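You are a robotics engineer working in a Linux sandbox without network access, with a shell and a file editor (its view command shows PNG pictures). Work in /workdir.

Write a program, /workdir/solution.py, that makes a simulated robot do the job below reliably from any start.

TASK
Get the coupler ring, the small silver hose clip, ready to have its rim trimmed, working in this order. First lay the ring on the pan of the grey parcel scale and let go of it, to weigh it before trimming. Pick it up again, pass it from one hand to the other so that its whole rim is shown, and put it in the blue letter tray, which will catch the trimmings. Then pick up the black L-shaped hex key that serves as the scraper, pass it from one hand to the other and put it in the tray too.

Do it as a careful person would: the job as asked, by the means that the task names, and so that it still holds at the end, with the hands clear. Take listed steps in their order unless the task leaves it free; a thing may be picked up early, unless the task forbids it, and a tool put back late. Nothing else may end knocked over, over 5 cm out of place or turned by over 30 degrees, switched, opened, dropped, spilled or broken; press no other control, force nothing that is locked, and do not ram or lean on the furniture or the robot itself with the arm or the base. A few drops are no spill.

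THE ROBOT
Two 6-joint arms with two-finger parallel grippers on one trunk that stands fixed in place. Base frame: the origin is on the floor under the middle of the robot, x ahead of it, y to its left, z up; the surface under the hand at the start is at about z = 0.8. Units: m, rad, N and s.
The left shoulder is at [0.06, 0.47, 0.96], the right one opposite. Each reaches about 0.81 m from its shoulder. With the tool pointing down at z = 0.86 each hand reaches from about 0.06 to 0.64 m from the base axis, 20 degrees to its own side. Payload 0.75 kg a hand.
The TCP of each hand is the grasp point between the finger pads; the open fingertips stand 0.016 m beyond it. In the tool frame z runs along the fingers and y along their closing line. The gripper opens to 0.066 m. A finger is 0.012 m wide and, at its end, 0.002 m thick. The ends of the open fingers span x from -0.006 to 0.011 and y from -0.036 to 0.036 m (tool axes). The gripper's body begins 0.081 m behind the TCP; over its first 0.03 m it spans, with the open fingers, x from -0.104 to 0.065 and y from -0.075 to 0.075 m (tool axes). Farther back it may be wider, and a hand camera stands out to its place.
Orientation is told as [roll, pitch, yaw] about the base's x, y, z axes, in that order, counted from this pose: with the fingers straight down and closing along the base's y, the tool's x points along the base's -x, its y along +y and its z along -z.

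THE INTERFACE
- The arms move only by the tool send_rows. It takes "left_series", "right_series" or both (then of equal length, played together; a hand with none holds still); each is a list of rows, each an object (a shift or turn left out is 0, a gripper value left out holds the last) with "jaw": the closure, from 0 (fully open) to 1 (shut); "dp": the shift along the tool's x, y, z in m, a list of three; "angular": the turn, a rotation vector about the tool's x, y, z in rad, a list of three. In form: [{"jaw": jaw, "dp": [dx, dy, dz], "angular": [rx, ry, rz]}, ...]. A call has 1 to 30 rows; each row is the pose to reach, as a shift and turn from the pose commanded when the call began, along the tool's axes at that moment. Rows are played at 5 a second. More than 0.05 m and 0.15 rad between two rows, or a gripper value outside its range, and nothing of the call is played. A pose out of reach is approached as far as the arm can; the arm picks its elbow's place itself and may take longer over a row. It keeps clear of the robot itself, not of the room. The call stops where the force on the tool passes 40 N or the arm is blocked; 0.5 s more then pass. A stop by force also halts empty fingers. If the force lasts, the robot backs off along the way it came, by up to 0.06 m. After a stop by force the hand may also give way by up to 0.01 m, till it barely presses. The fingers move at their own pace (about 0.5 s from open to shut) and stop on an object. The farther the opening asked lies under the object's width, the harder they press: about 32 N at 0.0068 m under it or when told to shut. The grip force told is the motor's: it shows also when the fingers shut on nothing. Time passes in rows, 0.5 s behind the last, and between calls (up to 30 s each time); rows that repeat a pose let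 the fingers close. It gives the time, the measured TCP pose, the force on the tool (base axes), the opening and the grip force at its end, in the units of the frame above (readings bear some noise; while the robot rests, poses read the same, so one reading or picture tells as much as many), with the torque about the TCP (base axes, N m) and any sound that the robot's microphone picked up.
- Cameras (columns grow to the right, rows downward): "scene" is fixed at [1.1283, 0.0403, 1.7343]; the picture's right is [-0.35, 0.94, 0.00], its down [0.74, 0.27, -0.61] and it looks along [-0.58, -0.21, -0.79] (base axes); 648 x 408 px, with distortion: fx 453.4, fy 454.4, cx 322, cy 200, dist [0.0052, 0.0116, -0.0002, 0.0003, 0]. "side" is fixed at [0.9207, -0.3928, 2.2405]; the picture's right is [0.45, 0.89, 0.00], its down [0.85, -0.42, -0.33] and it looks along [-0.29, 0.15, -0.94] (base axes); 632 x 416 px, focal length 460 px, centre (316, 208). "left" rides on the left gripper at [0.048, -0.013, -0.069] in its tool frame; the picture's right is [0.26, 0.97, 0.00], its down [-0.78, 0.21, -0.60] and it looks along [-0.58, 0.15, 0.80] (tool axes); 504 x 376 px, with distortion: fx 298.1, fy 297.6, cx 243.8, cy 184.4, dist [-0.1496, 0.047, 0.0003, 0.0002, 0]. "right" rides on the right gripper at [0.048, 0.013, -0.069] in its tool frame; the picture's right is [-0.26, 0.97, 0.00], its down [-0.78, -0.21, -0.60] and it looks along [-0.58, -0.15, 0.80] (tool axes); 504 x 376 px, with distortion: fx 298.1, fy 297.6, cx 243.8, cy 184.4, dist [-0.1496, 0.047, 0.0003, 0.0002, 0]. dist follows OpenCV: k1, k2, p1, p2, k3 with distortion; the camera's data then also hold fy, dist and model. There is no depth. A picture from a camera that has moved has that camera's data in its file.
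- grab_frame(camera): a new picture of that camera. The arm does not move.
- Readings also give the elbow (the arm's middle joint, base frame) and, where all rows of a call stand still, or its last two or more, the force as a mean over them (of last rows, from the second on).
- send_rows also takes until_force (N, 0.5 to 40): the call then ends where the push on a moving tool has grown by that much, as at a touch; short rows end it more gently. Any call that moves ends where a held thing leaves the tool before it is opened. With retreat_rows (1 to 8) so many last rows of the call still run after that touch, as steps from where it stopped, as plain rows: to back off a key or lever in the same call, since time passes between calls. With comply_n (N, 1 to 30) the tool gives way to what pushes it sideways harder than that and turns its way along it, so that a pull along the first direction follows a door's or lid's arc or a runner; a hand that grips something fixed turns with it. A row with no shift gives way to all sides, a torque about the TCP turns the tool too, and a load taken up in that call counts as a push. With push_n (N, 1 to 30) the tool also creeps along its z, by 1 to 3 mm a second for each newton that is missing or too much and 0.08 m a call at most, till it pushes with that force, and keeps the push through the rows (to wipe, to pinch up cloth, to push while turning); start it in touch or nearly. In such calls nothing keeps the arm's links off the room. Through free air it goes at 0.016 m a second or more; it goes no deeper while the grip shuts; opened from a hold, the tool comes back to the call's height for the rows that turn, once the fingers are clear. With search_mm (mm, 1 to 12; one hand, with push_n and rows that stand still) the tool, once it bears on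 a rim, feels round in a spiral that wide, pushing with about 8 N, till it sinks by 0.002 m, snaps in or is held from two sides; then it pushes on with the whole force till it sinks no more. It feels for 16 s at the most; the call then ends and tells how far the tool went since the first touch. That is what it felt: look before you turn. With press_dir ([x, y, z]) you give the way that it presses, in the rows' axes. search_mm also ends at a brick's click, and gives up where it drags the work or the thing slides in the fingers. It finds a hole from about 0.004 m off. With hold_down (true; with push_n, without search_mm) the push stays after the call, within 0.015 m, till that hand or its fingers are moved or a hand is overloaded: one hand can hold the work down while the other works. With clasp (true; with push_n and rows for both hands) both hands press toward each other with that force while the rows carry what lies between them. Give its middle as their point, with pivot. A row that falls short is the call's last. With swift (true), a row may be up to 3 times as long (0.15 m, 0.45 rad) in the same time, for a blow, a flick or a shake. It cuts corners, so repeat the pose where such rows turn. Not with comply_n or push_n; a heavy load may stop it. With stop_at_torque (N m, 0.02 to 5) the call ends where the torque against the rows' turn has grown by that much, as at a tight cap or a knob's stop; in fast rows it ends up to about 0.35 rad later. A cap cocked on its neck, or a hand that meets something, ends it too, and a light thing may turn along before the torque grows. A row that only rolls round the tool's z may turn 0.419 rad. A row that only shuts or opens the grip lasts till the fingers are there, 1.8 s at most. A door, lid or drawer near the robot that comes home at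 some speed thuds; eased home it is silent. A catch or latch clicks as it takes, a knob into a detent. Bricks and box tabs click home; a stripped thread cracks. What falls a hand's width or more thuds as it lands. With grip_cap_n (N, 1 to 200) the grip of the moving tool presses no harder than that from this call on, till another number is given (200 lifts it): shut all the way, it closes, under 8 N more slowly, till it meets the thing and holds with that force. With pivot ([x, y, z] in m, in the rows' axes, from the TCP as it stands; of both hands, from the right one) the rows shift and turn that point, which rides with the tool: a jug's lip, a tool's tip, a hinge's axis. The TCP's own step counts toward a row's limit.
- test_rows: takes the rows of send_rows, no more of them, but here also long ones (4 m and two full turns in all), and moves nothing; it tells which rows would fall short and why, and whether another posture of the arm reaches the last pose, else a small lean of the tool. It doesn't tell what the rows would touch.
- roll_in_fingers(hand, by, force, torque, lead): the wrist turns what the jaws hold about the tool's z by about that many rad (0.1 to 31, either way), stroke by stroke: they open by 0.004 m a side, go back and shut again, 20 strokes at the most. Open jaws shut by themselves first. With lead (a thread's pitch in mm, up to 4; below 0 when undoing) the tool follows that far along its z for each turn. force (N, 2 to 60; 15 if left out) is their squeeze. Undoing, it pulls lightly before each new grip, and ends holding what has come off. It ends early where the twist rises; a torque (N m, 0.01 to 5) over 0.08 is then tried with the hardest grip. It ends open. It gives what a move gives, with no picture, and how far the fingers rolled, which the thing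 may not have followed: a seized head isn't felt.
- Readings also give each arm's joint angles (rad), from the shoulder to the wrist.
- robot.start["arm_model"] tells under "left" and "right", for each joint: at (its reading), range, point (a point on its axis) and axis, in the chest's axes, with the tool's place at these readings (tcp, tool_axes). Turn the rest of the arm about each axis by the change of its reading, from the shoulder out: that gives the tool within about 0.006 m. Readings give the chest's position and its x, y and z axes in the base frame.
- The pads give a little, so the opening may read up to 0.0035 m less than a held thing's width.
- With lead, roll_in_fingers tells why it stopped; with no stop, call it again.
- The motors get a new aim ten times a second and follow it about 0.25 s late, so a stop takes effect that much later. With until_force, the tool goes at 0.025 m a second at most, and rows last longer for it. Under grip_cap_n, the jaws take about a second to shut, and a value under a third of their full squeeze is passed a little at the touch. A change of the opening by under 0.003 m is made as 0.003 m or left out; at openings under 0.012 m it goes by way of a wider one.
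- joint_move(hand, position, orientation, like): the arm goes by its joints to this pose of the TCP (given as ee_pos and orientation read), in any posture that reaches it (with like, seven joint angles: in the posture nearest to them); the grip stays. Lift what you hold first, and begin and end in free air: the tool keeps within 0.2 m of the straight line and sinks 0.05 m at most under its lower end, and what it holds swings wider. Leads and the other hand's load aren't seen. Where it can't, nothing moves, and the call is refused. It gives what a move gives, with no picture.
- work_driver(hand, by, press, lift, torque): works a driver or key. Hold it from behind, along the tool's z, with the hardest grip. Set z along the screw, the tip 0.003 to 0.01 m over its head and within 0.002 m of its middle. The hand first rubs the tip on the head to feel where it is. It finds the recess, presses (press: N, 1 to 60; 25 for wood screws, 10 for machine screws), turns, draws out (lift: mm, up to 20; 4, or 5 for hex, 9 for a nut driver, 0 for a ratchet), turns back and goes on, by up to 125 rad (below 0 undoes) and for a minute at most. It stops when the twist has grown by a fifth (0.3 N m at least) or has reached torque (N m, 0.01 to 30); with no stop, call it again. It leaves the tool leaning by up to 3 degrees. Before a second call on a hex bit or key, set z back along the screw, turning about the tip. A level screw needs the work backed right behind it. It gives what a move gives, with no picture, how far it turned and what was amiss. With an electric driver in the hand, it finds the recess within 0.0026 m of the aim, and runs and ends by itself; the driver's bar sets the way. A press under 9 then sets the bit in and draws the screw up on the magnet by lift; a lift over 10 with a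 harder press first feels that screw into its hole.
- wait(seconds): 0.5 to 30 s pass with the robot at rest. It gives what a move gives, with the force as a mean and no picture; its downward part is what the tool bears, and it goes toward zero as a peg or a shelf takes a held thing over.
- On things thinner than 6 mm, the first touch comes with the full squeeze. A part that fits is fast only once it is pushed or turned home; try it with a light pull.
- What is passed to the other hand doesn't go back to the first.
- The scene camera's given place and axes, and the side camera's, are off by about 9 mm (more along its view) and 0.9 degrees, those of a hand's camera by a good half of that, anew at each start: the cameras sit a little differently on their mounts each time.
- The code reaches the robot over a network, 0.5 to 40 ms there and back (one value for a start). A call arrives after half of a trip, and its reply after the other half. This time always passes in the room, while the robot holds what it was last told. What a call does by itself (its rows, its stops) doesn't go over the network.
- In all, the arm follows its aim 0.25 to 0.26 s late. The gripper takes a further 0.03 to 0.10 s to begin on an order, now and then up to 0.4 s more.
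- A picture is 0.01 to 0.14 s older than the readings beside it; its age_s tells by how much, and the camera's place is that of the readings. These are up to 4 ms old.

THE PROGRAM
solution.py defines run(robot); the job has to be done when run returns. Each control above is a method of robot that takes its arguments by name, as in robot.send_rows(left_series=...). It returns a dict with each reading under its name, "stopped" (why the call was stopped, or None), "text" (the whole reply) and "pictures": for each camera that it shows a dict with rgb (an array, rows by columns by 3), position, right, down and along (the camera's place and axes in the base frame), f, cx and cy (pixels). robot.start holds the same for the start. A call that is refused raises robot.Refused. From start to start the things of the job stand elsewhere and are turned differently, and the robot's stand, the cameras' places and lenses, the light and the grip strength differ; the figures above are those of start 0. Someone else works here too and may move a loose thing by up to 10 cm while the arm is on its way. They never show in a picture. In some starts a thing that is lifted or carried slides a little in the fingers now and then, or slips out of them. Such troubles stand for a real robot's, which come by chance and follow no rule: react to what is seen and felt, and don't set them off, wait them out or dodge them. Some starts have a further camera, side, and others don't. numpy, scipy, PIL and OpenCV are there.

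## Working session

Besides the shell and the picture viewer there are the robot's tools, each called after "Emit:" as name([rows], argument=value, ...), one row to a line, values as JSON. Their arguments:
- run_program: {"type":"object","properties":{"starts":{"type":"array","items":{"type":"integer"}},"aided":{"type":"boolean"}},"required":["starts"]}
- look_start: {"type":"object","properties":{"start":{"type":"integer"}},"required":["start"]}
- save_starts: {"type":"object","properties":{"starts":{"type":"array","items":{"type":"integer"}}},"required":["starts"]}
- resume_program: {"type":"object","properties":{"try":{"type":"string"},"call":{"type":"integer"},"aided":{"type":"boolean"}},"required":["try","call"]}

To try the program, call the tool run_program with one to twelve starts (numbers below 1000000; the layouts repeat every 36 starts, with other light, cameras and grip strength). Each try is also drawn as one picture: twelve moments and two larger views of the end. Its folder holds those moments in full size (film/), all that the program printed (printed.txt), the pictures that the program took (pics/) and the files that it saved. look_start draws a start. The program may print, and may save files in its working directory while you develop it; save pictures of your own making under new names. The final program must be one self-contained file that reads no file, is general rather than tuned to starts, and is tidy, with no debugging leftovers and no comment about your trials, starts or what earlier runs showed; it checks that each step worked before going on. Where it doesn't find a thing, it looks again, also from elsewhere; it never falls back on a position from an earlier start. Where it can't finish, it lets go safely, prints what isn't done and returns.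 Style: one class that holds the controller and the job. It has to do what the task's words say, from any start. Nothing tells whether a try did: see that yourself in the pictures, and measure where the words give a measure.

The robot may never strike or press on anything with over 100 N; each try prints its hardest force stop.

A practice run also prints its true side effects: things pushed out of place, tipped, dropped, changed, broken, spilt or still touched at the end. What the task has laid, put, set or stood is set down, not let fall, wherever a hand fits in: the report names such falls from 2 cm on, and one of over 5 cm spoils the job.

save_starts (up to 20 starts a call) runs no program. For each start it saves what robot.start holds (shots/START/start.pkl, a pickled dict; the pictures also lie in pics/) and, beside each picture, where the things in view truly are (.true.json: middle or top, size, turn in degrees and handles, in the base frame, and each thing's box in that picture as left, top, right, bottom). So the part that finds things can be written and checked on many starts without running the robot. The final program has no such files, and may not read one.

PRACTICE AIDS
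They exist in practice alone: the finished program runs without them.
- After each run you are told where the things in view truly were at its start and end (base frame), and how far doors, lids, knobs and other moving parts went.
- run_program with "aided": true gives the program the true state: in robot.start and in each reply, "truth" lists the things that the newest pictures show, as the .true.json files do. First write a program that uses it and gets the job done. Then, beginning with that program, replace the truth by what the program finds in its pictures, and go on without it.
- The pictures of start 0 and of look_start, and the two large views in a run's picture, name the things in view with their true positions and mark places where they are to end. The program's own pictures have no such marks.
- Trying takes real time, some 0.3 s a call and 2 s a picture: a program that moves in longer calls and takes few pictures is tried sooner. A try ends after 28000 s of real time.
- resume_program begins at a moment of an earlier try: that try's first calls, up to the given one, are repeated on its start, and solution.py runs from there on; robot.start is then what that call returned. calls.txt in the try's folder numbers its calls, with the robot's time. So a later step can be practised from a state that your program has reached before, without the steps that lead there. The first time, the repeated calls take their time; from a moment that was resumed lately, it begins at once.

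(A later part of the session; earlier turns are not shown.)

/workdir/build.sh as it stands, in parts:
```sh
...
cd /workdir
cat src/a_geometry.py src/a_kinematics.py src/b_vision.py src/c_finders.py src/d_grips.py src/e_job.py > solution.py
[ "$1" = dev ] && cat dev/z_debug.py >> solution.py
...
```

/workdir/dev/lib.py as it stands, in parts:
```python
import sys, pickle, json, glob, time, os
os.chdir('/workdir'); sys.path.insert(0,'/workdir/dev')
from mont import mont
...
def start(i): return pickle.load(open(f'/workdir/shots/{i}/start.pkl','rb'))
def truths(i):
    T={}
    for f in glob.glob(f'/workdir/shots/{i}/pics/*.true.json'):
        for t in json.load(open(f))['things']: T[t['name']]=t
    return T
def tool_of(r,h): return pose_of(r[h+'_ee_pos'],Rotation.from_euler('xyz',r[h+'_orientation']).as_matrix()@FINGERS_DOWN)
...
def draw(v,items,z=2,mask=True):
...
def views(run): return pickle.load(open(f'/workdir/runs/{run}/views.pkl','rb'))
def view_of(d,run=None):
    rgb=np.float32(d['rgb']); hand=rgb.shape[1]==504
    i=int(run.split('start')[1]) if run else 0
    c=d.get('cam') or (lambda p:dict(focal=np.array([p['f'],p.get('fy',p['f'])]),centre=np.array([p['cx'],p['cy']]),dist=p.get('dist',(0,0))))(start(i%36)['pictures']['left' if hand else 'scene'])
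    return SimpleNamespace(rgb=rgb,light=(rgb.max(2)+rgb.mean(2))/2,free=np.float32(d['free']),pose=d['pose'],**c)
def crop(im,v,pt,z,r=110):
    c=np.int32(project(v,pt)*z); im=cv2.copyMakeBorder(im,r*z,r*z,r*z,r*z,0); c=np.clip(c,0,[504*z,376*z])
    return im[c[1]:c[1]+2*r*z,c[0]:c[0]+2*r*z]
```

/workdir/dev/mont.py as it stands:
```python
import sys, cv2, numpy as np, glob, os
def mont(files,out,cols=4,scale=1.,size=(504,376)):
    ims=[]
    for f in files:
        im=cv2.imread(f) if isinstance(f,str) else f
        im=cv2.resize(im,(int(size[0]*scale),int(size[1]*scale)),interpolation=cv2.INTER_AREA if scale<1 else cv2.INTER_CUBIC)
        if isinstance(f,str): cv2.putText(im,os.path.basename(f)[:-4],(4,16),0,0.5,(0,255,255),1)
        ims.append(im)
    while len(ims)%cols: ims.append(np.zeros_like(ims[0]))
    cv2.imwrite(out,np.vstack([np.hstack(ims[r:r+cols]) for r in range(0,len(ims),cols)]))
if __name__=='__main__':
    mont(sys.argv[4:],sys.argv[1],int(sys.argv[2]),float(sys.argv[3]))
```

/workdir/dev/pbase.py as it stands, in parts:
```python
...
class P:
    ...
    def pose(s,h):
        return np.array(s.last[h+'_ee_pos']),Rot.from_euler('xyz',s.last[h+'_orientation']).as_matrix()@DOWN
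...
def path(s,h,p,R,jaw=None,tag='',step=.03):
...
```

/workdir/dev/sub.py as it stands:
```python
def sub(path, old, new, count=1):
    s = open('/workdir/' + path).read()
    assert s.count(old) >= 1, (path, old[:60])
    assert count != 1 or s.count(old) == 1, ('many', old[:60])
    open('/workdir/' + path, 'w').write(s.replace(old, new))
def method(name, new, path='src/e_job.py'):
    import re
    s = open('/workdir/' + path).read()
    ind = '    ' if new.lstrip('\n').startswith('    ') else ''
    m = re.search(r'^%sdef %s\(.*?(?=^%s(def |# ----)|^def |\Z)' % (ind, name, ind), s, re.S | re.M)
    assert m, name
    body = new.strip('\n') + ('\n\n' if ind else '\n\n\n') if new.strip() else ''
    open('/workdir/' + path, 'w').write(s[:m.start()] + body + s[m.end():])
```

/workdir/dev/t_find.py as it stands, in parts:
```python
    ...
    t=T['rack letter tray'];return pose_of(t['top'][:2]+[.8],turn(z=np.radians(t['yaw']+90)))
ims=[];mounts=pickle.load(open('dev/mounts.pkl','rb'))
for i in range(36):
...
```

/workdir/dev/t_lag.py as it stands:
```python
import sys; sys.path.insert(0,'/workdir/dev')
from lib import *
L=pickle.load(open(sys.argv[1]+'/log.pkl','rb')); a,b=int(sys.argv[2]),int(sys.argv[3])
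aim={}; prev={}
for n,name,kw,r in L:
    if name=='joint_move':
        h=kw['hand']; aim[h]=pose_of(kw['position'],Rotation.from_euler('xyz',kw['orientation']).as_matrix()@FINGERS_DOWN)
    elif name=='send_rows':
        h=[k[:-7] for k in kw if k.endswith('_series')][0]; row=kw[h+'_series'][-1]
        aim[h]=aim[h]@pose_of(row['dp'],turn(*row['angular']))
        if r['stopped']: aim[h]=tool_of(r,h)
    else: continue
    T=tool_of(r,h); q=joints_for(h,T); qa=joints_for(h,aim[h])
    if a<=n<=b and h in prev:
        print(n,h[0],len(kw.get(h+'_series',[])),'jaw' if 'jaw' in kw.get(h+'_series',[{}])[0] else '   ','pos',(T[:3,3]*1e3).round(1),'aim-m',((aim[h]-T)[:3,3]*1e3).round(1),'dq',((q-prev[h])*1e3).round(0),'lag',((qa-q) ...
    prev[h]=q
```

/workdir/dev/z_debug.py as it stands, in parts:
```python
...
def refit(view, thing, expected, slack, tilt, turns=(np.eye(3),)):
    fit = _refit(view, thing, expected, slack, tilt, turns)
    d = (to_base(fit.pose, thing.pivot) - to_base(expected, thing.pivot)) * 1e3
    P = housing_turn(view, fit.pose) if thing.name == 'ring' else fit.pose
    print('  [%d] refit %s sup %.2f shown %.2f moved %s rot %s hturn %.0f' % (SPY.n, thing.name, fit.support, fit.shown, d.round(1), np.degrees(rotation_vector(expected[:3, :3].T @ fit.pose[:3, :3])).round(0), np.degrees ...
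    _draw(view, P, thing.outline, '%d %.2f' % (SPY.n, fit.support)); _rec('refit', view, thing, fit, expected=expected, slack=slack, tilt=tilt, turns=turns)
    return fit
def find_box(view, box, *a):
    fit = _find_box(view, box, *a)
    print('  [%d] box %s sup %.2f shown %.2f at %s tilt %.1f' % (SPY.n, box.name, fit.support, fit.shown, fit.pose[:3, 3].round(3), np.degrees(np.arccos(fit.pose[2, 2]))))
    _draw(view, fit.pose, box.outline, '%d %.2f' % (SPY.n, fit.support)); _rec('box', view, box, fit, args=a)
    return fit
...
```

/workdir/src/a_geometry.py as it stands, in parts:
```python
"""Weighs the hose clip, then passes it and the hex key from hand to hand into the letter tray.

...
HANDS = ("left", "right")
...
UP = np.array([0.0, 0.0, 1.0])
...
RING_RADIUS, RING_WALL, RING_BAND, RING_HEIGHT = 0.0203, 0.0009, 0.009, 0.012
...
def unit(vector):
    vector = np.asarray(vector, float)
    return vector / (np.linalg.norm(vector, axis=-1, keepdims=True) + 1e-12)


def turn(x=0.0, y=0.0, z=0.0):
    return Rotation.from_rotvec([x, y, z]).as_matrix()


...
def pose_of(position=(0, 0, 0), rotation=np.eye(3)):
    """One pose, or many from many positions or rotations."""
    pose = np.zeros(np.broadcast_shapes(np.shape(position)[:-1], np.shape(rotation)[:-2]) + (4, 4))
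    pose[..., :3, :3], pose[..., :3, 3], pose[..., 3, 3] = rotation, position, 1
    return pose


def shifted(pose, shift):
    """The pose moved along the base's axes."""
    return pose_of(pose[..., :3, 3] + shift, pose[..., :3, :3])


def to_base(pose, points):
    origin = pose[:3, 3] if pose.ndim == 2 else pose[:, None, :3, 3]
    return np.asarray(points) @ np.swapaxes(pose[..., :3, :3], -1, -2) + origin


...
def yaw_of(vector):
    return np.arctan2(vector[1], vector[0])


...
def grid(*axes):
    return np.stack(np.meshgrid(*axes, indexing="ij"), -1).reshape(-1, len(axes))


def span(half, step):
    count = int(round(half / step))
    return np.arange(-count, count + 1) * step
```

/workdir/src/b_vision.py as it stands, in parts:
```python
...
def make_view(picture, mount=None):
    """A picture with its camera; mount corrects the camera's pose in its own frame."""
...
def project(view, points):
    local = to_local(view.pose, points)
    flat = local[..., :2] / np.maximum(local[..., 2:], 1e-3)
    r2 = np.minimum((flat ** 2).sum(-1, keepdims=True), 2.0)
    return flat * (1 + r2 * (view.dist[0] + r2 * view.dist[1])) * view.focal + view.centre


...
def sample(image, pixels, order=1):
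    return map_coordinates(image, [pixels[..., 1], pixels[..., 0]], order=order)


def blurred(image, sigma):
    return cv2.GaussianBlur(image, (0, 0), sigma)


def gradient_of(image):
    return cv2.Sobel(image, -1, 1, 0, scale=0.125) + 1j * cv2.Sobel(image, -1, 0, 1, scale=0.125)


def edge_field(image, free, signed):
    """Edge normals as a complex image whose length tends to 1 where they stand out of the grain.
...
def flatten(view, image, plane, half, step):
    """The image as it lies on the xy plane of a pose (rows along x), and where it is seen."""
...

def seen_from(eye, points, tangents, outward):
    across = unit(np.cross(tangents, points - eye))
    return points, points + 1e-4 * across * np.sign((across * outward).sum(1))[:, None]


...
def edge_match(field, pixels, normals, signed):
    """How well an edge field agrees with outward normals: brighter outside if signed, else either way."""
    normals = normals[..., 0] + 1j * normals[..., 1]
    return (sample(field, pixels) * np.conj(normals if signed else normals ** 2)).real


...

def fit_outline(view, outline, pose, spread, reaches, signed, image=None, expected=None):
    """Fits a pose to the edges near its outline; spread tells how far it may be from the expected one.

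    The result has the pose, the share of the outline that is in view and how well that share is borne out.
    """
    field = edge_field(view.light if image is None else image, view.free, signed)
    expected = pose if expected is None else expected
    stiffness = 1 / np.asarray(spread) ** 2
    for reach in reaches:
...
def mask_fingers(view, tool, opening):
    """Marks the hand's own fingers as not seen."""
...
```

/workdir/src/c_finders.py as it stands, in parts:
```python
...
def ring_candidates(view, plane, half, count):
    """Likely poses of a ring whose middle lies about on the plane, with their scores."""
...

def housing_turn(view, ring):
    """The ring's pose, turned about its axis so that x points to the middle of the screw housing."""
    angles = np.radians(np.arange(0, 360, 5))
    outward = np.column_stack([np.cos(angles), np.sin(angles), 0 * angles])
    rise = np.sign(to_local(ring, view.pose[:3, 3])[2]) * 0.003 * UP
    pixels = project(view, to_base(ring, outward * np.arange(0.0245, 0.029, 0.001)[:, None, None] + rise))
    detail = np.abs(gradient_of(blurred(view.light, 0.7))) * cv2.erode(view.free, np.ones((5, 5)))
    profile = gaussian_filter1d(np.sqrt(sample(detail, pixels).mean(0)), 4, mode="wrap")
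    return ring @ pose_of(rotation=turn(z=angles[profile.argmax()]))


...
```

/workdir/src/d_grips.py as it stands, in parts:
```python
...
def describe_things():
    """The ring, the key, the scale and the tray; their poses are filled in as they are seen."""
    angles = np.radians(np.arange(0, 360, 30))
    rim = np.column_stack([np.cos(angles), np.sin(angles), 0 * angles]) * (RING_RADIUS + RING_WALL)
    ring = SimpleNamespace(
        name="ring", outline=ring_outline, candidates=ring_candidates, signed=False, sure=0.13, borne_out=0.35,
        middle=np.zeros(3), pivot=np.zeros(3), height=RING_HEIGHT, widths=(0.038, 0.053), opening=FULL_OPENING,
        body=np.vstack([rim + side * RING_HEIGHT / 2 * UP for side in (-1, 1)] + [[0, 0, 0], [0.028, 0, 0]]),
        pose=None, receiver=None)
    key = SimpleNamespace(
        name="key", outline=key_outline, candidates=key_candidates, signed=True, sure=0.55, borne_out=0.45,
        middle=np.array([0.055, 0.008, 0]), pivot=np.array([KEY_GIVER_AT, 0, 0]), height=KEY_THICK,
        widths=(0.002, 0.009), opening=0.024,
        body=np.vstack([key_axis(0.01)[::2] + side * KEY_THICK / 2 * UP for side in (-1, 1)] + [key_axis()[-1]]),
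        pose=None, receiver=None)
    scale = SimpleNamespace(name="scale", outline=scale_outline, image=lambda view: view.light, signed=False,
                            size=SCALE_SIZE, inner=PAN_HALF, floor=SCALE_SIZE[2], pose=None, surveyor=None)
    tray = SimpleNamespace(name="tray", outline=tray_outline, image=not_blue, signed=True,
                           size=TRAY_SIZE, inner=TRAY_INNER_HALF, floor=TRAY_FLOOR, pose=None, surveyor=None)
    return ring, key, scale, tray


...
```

View /workdir/v/a.png

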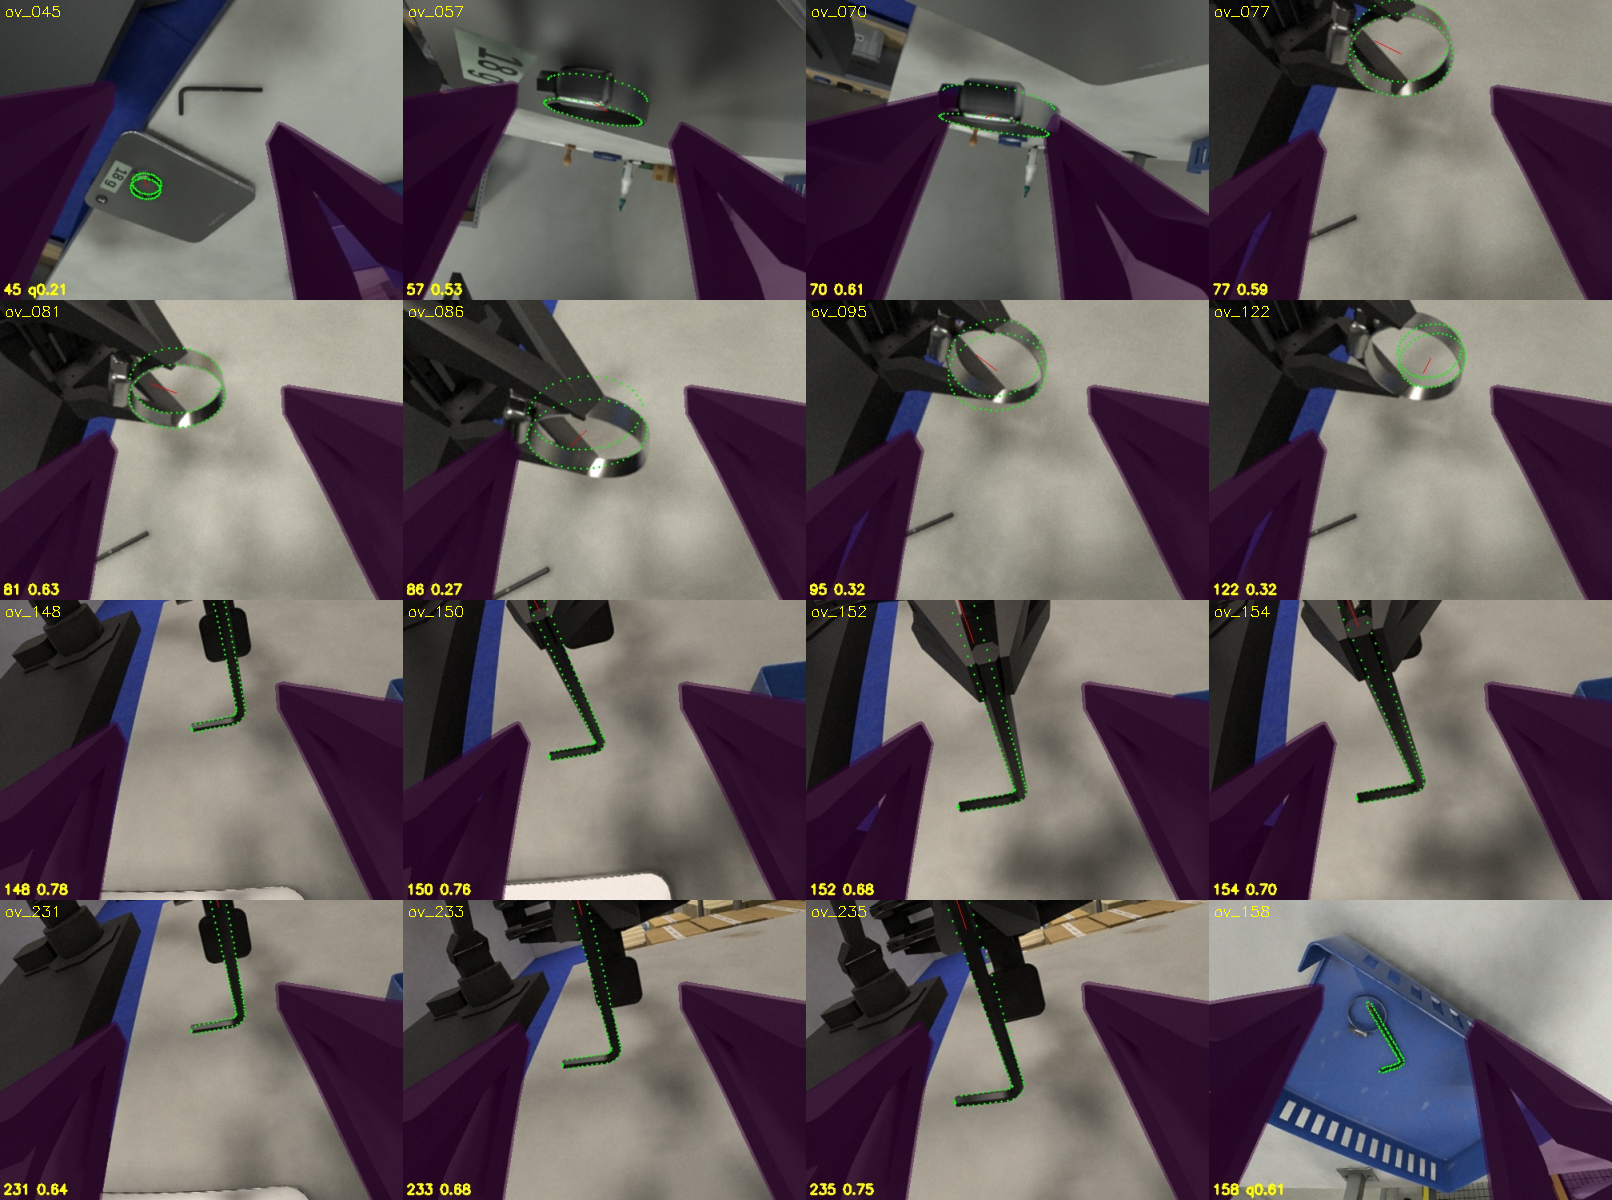

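```bash
cd /workdir && python3 - <<'E'
import sys; sys.path.insert(0,'/workdir/dev')
from lib import *
ring,key,_,_=describe_things()
ims=[]
def box(x,y,z): return grid(x,y,z)
for run,ns in (('006_start8',(19,27,86,96)),('007_start0',(29,70)),('007_start6',(68,78))):
  for d in views(run):
    if d['n'] in ns:
        v=view_of(d,run)
        f=refit(v,ring,d['expected'],0.008,0.08)
        fld=edge_field(v.light,v.free,False)
        best=None
        for a in np.radians(np.arange(0,360,3)):
          for s in (-1,1):
            P=f.pose@pose_of(rotation=turn(z=a)); sc=[];hs=[]
            for pts in (box([.0207,.028],[-.008,.008],[-.005,.005]),box([.0215,.0275],[s*.009,s*.014],[-.003,.003])):
                h=cv2.convexHull(np.float32(project(v,to_base(P,pts))))[:,0]; hs.append(h)
                e=np.roll(h,-1,0)-h
                for p,q in zip(h,e):
                    n=int(np.linalg.norm(q)/2)+1; px=p+q*np.linspace(0,1,n)[:,None]; nn=np.tile(unit([q[1],-q[0]]),(n,1))
                    sc+=list(edge_match(fld,px[:,None]+span(2,1)[:,None]*nn[:,None],nn[:,None],False).max(1))
            if best is None or np.mean(sc)>best[0]: best=(np.mean(sc),hs,a,s)
        im=draw(v,[],3,False)
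        for h in best[1]: cv2.polylines(im,[np.int32((h+.5)*3)],True,(0,255,0),1)
        print(run,d['n'],round(best[0],2),np.degrees(best[2]),best[3])
        ims.append(crop(im,v,f.pose[:3,3],3,95))
mont(ims,'v/a.png',4,1,(400,400))
E
```

```text
006_start8 19 0.46 0.0 1
006_start8 27 0.51 150.0 1
006_start8 86 0.36 354.0 1
006_start8 96 0.6 351.0 1
007_start0 29 0.64 357.0 1
007_start0 70 0.49 183.0 1
007_start6 68 0.42 357.0 1
007_start6 78 0.35 204.0 1
```

View /workdir/v/a.png

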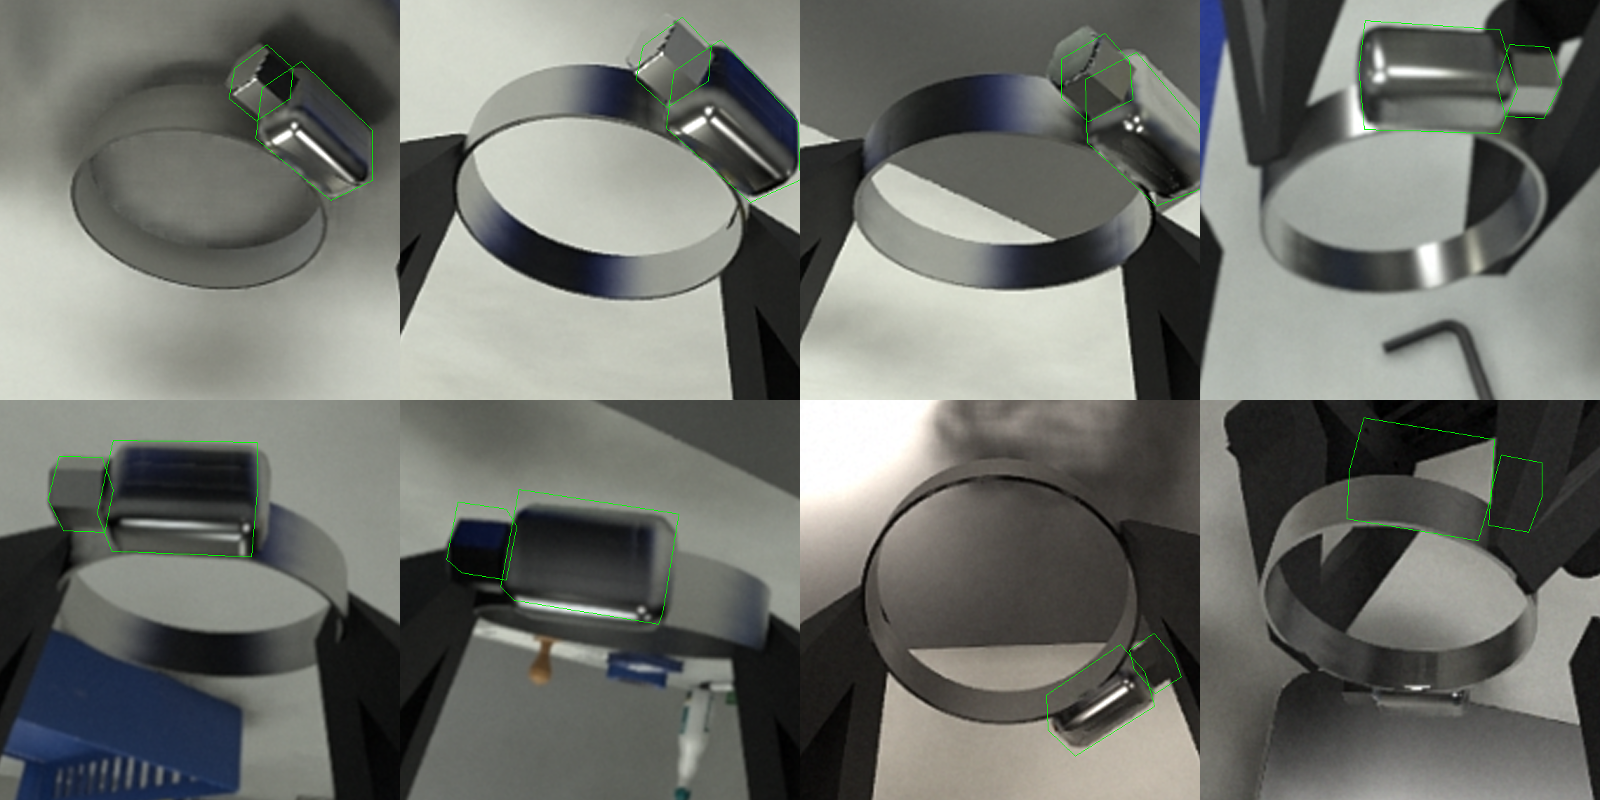

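```bash
cd /workdir && python3 - <<'E'
import sys; sys.path.insert(0,'/workdir/dev')
from sub import *
method('housing_turn','''
def housing_turn(view, ring, trust=0.0):
    """The ring's pose, turned so that x points to its screw housing and y to the screw's head.

    With trust, the given turn is kept unless another one fits the edges better by that much.
    """
    field = edge_field(view.light, view.free, False)
    band = cv2.convexHull(np.int32(project(view, to_base(ring, RING_RIMS))))
    outside = cv2.fillConvexPoly(np.ones_like(view.free), band, 0.0)
    field *= cv2.erode(outside, np.ones((3, 3)))
    turns, scores = [], []
    for angle, flip in product(np.radians(np.arange(-180, 180, 4)), (0, np.pi)):
        turns.append(pose_of(rotation=turn(z=angle) @ turn(x=flip)))
        pixels, normals = map(np.vstack, zip(*(hull_edges(project(view, to_base(ring @ turns[-1], part))) for part in HOUSING)))
        match = edge_match(field, pixels[:, None] + span(1, 1)[:, None] * normals[:, None], normals[:, None], False)
        counted = sample(outside * view.free, pixels, 0).mean() if False else 0
        scores.append(match.max(1).mean() / (0.3 + sample(outside, pixels, 0).mean()) + trust * (abs(angle) < 0.3))
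    housing_turn.scores = np.array(scores)
    return ring @ turns[np.argmax(scores)]


def hull_edges(pixels):
    """Points along the convex hull of pixels, and its normals there."""
    corners = cv2.convexHull(np.float32(pixels))[:, 0]
    sides = np.roll(corners, -1, 0) - corners
    ends = np.cumsum(np.linalg.norm(sides, axis=1))
    along = np.arange(0, ends[-1], 1.0)
    side = np.searchsorted(ends, along)
    return corners[side] + sides[side] - unit(sides)[side] * (ends[side] - along)[:, None], unit(sides)[side, ::-1] * [1, -1]
'''.replace("        counted = sample(outside * view.free, pixels, 0).mean() if False else 0\n",""),'src/c_finders.py')
sub('src/b_vision.py','def seen_from(','''RING_RIMS = np.array([[(RING_RADIUS + RING_WALL) * np.cos(angle), (RING_RADIUS + RING_WALL) * np.sin(angle), z]
                      for z in (-RING_BAND / 2, RING_BAND / 2) for angle in np.radians(np.arange(0, 360, 20))])
HOUSING = (grid([0.0207, 0.0277], [-0.008, 0.008], [-0.0047, 0.0047]), grid([0.0215, 0.0275], [0.009, 0.0145], [-0.003, 0.003]))


def seen_from(''')
sub('src/d_grips.py','''    angles = np.radians(np.arange(0, 360, 30))
    rim = np.column_stack([np.cos(angles), np.sin(angles), 0 * angles]) * (RING_RADIUS + RING_WALL)
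''','')
sub('src/d_grips.py','np.vstack([rim + side * RING_HEIGHT / 2 * UP for side in (-1, 1)] + [[0, 0, 0], [0.028, 0, 0]])','np.vstack([RING_RIMS[::2], [[0, 0, 0], [0.028, 0.014, 0], [0.028, -0.008, 0]]])')
E
cat > dev/t_house.py <<'E'
import sys; sys.path.insert(0,'/workdir/dev')
from lib import *
ring,key,_,_=describe_things()
M=pickle.load(open('dev/mounts.pkl','rb'))
def report(tag,v,pose,T):
    t=time.time(); P=housing_turn(v,pose); s=housing_turn.scores.reshape(-1,2).max(1); k=s.argmax()
    far=np.abs((np.arange(len(s))-k+45)%90-45)>8
    e=(np.degrees(yaw_of(P[:3,0]))-T['yaw']-90+180)%360-180
    el=np.degrees(np.arcsin(unit(v.pose[:3,3]-pose[:3,3])[2]))
    return '%s e%.0f%s s%.2f/%.2f el%.0f'%(tag,e,'u' if P[2,2]>0 else 'd',s[k],s[far].max(),el)
out=[]
if 'starts' in sys.argv:
  for i in range(36):
    S=start(i); T=truths(i)['hose clip']
    for h in HANDS:
        v=make_view(S['pictures'][h],M[i,h] if (i,h) in M else None); mask_fingers(v,tool_of(S,h),.066)
        c=np.array(T['centre']); px=project(v,c)
        if not(20<px[0]<484 and 20<px[1]<356) or sample(v.free,px[None],0)[0]==0: continue
        p,sc=ring_candidates(v,pose_of(c),(.06,.06),1)[0]
        if sc<.25: continue
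        f=fit_outline(v,ring_outline,p,[.01,.01,.008,.03,.03,.1],(4,2,2),False)
        out.append(report('%d%s'%(i,h[0]),v,f.pose,T))
for run in sys.argv[1:]:
    if run=='starts': continue
    for d in views(run):
        T={t['name']:t for t in d['truth'] or []}.get('hose clip')
        if d['what']=='ring' and T and T['centre'][2]<.83 and T['tilt']<10 and d['support']>.4:
            out.append(report('%s:%d'%(run[9:],d['n']),view_of(d,run),d['fit'],T))
print(' | '.join(out))
E
python3 -c "
import pickle;M=pickle.load(open('/workdir/dev/mounts.pkl','rb'));print(type(M),list(M)[:2])"; python3 dev/t_house.py starts 007_start0 007_start1 007_start6 007_start9
```

```text
<class 'dict'> [(0, 'left'), (1, 'left')]
0l e180u s0.25/0.16 el74 | 2l e176u s0.27/0.16 el70 | 4l e178u s0.20/0.14 el72 | 6l e178u s0.32/0.19 el77 | 7l e155u s0.19/0.16 el77 | 8l e-180u s0.21/0.14 el77 | 9l e174u s0.26/0.10 el70 | 9r e110u s0.18/0.12 el53 | 10l e-172u s0.23/0.20 el60 | 11l e176u s0.33/0.16 el54 | 12l e-176u s0.23/0.16 el59 | 15r e-179u s0.25/0.17 el59 | 16l e177u s0.21/0.16 el82 | 20l e-179u s0.21/0.20 el56 | 20r e176u s0.28/0.16 el54 | 21l e115u s0.16/0.16 el72 | 22l e178u s0.26/0.13 el77 | 23l e-178u s0.17/0.14 el81 | 25l e176u s0.16/0.13 el55 | 27l e139u s0.18/0.17 el81 | 30l e-170u s0.24/0.16 el59 | 30r e177u s0.28/0.13 el55 | 31l e-180u s0.20/0.18 el75 | 32l e134u s0.14/0.12 el66 | 33l e178u s0.26/0.15 el70 | 34l e-179u s0.28/0.19 el74 | 35l e178u s0.30/0.17 el80 | 0:12 e144u s0.18/0.17 el71 | 0:14 e-180u s0.21/0.10 el45 | 0:17 e178u s0.33/0.07 el44 | 0:19 e-179u s0.33/0.09 el33 | 0:45 e-127d s0.28/0.24 el43 | 0:49 e171u s0.32/0.12 el67 | 0:53 e-177u s0.26/0.12 el33 | 0:55 e-177u s0.25/0.09 el22 | 0:57 e176u s0.22/0.13 el15 | 1:12 e-177u s0.26/0.14 el64 | 1:15 e-177u s0.29/0.16 el53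 | 1:17 e-177u s0.32/0.13 el51 | 1:19 e-177u s0.33/0.12 el47 | 1:46 e179u s0.29/0.15 el62 | 1:50 e179u s0.32/0.16 el64 | 1:53 e179u s0.39/0.08 el58 | 1:55 e-178u s0.27/0.09 el52 | 1:57 e-179u s0.30/0.06 el47 | 6:13 e179u s0.28/0.12 el67 | 6:17 e171u s0.29/0.12 el69 | 6:19 e173u s0.44/0.10 el63 | 6:21 e172u s0.36/0.10 el61 | 6:49 e176u s0.22/0.12 el69 | 6:51 e180u s0.23/0.13 el69 | 6:54 e176u s0.21/0.11 el63 | 6:57 e179u s0.29/0.19 el65 | 6:59 e179u s0.30/0.11 el62 | 9:12 e178u s0.20/0.14 el71 | 9:14 e178u s0.19/0.12 el49 | 9:16 e177u s0.22/0.10 el43 | 9:18 e177u s0.24/0.10 el39 | 9:58 e177u s0.26/0.11 el53 | 9:62 e178u s0.23/0.10 el67 | 9:65 e174u s0.22/0.09 el45 | 9:67 e175u s0.22/0.10 el40 | 9:69 e178u s0.21/0.13 el35
```

```bash
cd /workdir && python3 dev/t_lag.py runs/007_start9 31 54 | cut -c1-175; python3 dev/t_lag.py runs/007_start9 78 81 | cut -c1-175
cat > dev/t_truth.py <<'E'
import sys,pickle
L=pickle.load(open('/workdir/runs/'+sys.argv[1]+'/log.pkl','rb')); last={}
for n,name,kw,r in L:
    for t in r.get('truth') or []:
        if any(a in t['name'] for a in sys.argv[2:]):
            s=(t.get('centre') or t.get('top'),t['yaw'],t.get('tilt'))
            if last.get(t['name'])!=s: print(n,t['name'],*s); last[t['name']]=s
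E
python3 dev/t_truth.py 007_start1 "rack letter"; python3 dev/t_truth.py 007_start9 "rack letter"; python3 dev/t_truth.py 007_start0 "clip" | head -8
```

```text
31 l 12     pos [ 333.5 -150.8  923.8] aim-m [-1.1 -2.7 11.5] dq [-273. -788. 1374. -203.  510.  435.] lag [-3. 15.  1. -1. -8.  7.] F [-12.2, 27.4, -3.1] st 0.603
32 l 5     pos [ 333.  -149.8  843.8] aim-m [ 0.8 -3.4 20. ] dq [   0.  -15. -233.    0. -228.    5.] lag [ -1.  36. -14.  -1. -15.   1.] F [8.0, -18.5, 1.4] st 0.592
33 l 3     pos [ 332.4 -148.3  844. ] aim-m [0. 0. 0.] dq [  1.  14. -26.  -3. -14.   4.] lag [0. 0. 0. 0. 0. 0.] F [-12.6, 27.0, -0.8] st 0.590
34 l 0     pos [ 331.7 -146.9  839.4] aim-m [ 0.7 -1.4  4.6] dq [-0. -5. -2.  1.  3. -1.] lag [ 0.  5.  2. -1. -3.  1.] F [-8.8, 20.0, 2.6] st 0.590
35 l 11     pos [ 330.5 -143.4  917.1] aim-m [ 0.9 -3.1 22.3] dq [  0.  24. 216.   1. 252.   2.] lag [-0. 20. 25. -2.  5. -1.] F [-10.0, 19.9, -5.0] st 0.601
37 l 3     pos [ 334.9 -152.8  940.5] aim-m [-0.6 -2.6 11.4] dq [ -0.  -1.  60.   3. -13.  -1.] lag [ -1.  21. -13.  -5. -20.   4.] F [-11.9, 27.6, -4.0] st 0.603
38 l 2     pos [ 333.5 -149.6  913. ] aim-m [-0.3 -3.3 30.2] dq [  0.  -2. -76.  -0. -40.  -0.] lag [-1. 24. 41. -4. 21.  4.] F [-0.4, 1.2, -4.0] st 0.601
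39 l 2     pos [ 333.8 -150.5  934.3] aim-m [-0.3 -3.  16.4] dq [-0.  7. 51.  0. 37.  0.] lag [-1. 17. 12. -4. -5.  4.] F [-10.6, 24.1, -4.3] st 0.603
40 l 7     pos [ 332.9 -150.   850.1] aim-m [ 1.1 -4.5 25.1] dq [  -1.  -10. -257.    1. -251.   -3.] lag [ 0. 33.  8. -5.  1.  6.] F [9.2, -16.6, 0.4] st 0.589
41 l 3     pos [ 333.7 -153.   860.6] aim-m [ 1.  -4.6 31.2] dq [ 1.  0. 31. -5. 19.  3.] lag [-0. 45. -1. -4. -6.  3.] F [-3.6, 8.6, -4.6] st 0.591
42 l 1     pos [ 332.9 -153.   855.9] aim-m [ 0.8 -2.8 18. ] dq [  0.  -1. -14.  -5. -15.   6.] lag [-1. 28. -5.  2. -6. -1.] F [7.8, -17.9, 1.4] st 0.591
43 l 1     pos [ 333.4 -152.8  855.3] aim-m [ 0.3 -2.6 14.6] dq [-0.  2. -6.  4. -6.  1.] lag [ -1.  26. -12.   1. -14.  -3.] F [3.8, -9.2, 3.2] st 0.590
44 l 1     pos [ 333.6 -153.1  853.5] aim-m [ 0.1 -2.3 12.4] dq [-0. -2. -3.  1. -7. -1.] lag [ -1.  25. -16.  -0. -17.  -2.] F [2.1, -6.6, 2.9] st 0.590
45 l 1     pos [ 333.1 -152.1  848. ] aim-m [ 0.6 -3.3 13.9] dq [ -0.   3. -24.   0. -21.  -0.] lag [-1. 19.  1. -0. -6. -2.] F [2.9, -5.2, 3.3] st 0.588
46 l 1     pos [ 333.4 -153.2  846.9] aim-m [ 0.3 -2.3 11. ] dq [-1. -3.  1.  2. -7. -2.] lag [-0. 16. -0. -2. -3. -2.] F [5.1, -10.0, 3.5] st 0.588
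47 l 1     pos [ 332.9 -151.8  844. ] aim-m [ 0.6 -3.1  9.9] dq [ 1. -0. -7. -5. -0.  3.] lag [-2. 11.  5.  2. -4. -6.] F [-11.3, 24.1, 0.6] st 0.588
48 l 1     pos [ 332.7 -152.5  842.9] aim-m [ 0.8 -2.7  7. ] dq [-1. -1. -4.  1. -8. -2.] lag [-1.  4. 10.  4. -1. -6.] F [-0.9, -0.5, 4.6] st 0.587
49 l 1     pos [ 333.1 -152.7  839.9] aim-m [ 0.6 -2.3  6. ] dq [ 0. -5.  1. -0. -5.  1.] lag [-2.  2. 12.  5.  3. -8.] F [-5.0, 9.1, 5.1] st 0.588
50 l 1     pos [ 333.6 -153.2  839.5] aim-m [ 0.1 -1.6  2.4] dq [ -2.  -3.   4.  11.  -1. -11.] lag [-0. -1.  9. -3.  1.  2.] F [-12.6, 31.3, 3.8] st 0.588
51 l 1     pos [ 333.9 -153.5  839.5] aim-m [-0.2 -1.3 -1.6] dq [ 0. -3.  5. -0.  3.  0.] lag [ -0.  -3.  -2.  -3. -11.   1.] F [-10.8, 24.4, 7.6] st 0.588
52 l 1     pos [ 334.5 -154.7  839.5] aim-m [-0.8 -0.1 -5.6] dq [-0. -3.  3.  1. -5. -1.] lag [ -0.  -5. -10.  -5. -14.   2.] F [-11.0, 24.2, 9.4] st 0.588
53 l 1     pos [ 333.9 -152.8  839.3] aim-m [-0.2 -2.   8.2] dq [ 1.  0.  3. -2. 15.  4.] lag [-1. 10.  5. -3.  3. -1.] F [-9.0, 20.8, 1.8] st 0.589
54 l 1 jaw pos [ 332.1 -153.1  839.6] aim-m [ 1.6 -1.7  7.9] dq [-2.  2. -3. -2.  0.  0.] lag [ 1.  7.  8. -1.  3. -1.] F [-8.6, 18.8, 2.0] st 0.588
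78 l 1     pos [ 333.4 -155.5  839.7] aim-m [-0.7  0.   6.6] dq [-0.  0.  3. -0. 14.  8.] lag [ -1.  12.  -2.  -2.   7. -13.] F [-4.4, 11.2, 4.0] st 0.583
79 l 1 jaw pos [ 336.6 -152.8  839.6] aim-m [-3.9 -2.7  6.7] dq [ 5. -3. 10.  2. 18. -5.] lag [ -6.  15. -12.  -4. -10.  -7.] F [4.6, -8.0, 6.6] st 0.584
80 l 8     pos [ 335.1 -150.9  910.6] aim-m [0. 0. 0.] dq [ -0.  22. 204.  -8. 252.  10.] lag [0. 0. 0. 0. 0. 0.] F [-12.7, 26.3, -5.2] st 0.597
81 l 0     pos [ 334.6 -149.7  901.7] aim-m [ 0.5 -1.2  8.9] dq [  0. -12.  -1.  -1.   3.   0.] lag [-0. 12.  1.  1. -3. -0.] F [-10.3, 23.1, -0.3] st 0.597
1 rack letter tray [0.612, -0.061, 0.804] 13.0 None
92 rack letter tray [0.613, -0.061, 0.804] 13.0 None
94 rack letter tray [0.613, -0.06, 0.804] 13.0 None
95 rack letter tray [0.613, -0.061, 0.804] 13.0 None
96 rack letter tray [0.616, -0.065, 0.804] 14.0 None
160 rack letter tray [0.617, -0.064, 0.804] 14.0 None
162 rack letter tray [0.621, -0.064, 0.804] 14.0 None
1 rack letter tray [0.682, -0.113, 0.804] -5.0 None
115 rack letter tray [0.683, -0.113, 0.804] -5.0 None
116 rack letter tray [0.683, -0.112, 0.804] -5.0 None
118 rack letter tray [0.679, -0.11, 0.804] -5.0 None
1 hose clip [0.337, 0.019, 0.806] -90.0 0
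27 hose clip [0.337, 0.019, 0.807] -90.0 1
28 hose clip [0.338, 0.022, 0.916] -89.0 1
31 hose clip [0.286, -0.245, 0.912] -144.0 19
32 hose clip [0.287, -0.248, 0.844] -144.0 18
33 hose clip [0.287, -0.249, 0.846] -144.0 19
34 hose clip [0.287, -0.249, 0.847] -144.0 19
35 hose clip [0.288, -0.249, 0.847] -144.0 19
```

```bash
cd /workdir && python3 - <<'E'
import sys; sys.path.insert(0,'/workdir/dev')
from lib import *
for k,t in truths(8).items(): print(k,{a:b for a,b in t.items() if a not in('box','name')})
ring,key,scale,tray=describe_things()
out=[]
for i in range(36):
    v=make_view(start(i)['pictures']['scene'])
    f=find_box(v,scale,[.42,0],(.2,.5)); f=find_box(v,scale,f.pose[:2,3],(.1,.1))
    P=f.pose
    if P[0,0]<0: P=P@pose_of(rotation=turn(z=np.pi))
    detail=np.abs(gradient_of(blurred(v.light,.7)))
    r=[np.percentile(sample(detail,project(v,to_base(P,grid(s*np.arange(.07,.1,.002),span(.065,.002),[.018])))),75) for s in (-1,1)]
    out.append('%d:%.1f/%.1f'%(i,*r))
print(' '.join(out))
d=[d for d in views('007_start6') if d['what']=='scale'][-1]; v=view_of(d,'007_start6')
fl,_,_=flatten(v,v.rgb[...,::-1].copy(),shifted(d['fit'],.018*UP),(.13,.1),.0005); fl=np.uint8(fl)
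for x in range(0,521,20): cv2.line(fl,(0,x),(8 if x%100!=60 else 20,x),(0,0,255),1)
for x in range(0,401,20): cv2.line(fl,(x,0),(x,8 if x%100 else 20),(0,0,255),1)
cv2.imwrite('v/a.png',fl)
E
```

```text
hose clip {'centre': [0.287, 0.192, 0.806], 'size': [0.042, 0.049, 0.012], 'yaw': -86.0, 'tilt': 0, 'foot_top_z': [0.8, 0.812]}
parcel scale pan {'top': [0.346, -0.17, 0.818], 'size': [0.146, 0.14], 'yaw': -90.0}
rack letter tray {'top': [0.699, -0.119, 0.804], 'size': [0.24, 0.33], 'yaw': -140.0}
hex key {'centre': [0.384, 0.008, 0.802], 'size': [0.095, 0.036, 0.005], 'yaw': 101.0, 'tilt': 0, 'foot_top_z': [0.8, 0.805], 'handles': [[0.401, 0.002, 0.802]]}
parcel scale {'centre': [0.328, -0.17, 0.809], 'size': [0.17, 0.22, 0.018], 'yaw': -90.0, 'tilt': 0, 'foot_top_z': [0.8, 0.818]}
parcel scale tare button {'centre': [0.242, -0.225, 0.819], 'handles': [[0.242, -0.225, 0.821]], 'moves': 'slides', 'axis': [0.0, 0.0, -1.0], 'now': -0.0, 'shut_open': [0.0, 0.002]}
0:14.3/2.3 1:15.1/2.2 2:12.4/2.6 3:18.6/1.8 4:28.7/7.1 5:23.0/2.5 6:17.2/3.3 7:24.6/6.9 8:12.8/1.4 9:12.9/0.7 10:13.0/1.4 11:20.9/5.8 12:14.4/2.7 13:10.9/1.1 14:9.5/3.7 15:19.1/1.8 16:16.4/1.1 17:16.9/1.2 18:10.3/1.8 19:16.4/3.9 20:13.7/2.3 21:23.2/5.6 22:13.4/2.8 23:9.7/2.3 24:15.1/1.4 25:15.5/1.1 26:13.4/3.0 27:16.3/4.1 28:15.1/3.3 29:11.4/3.4 30:10.2/2.4 31:10.9/7.3 32:16.5/2.6 33:15.9/1.6 34:17.4/1.2 35:17.1/0.7
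```

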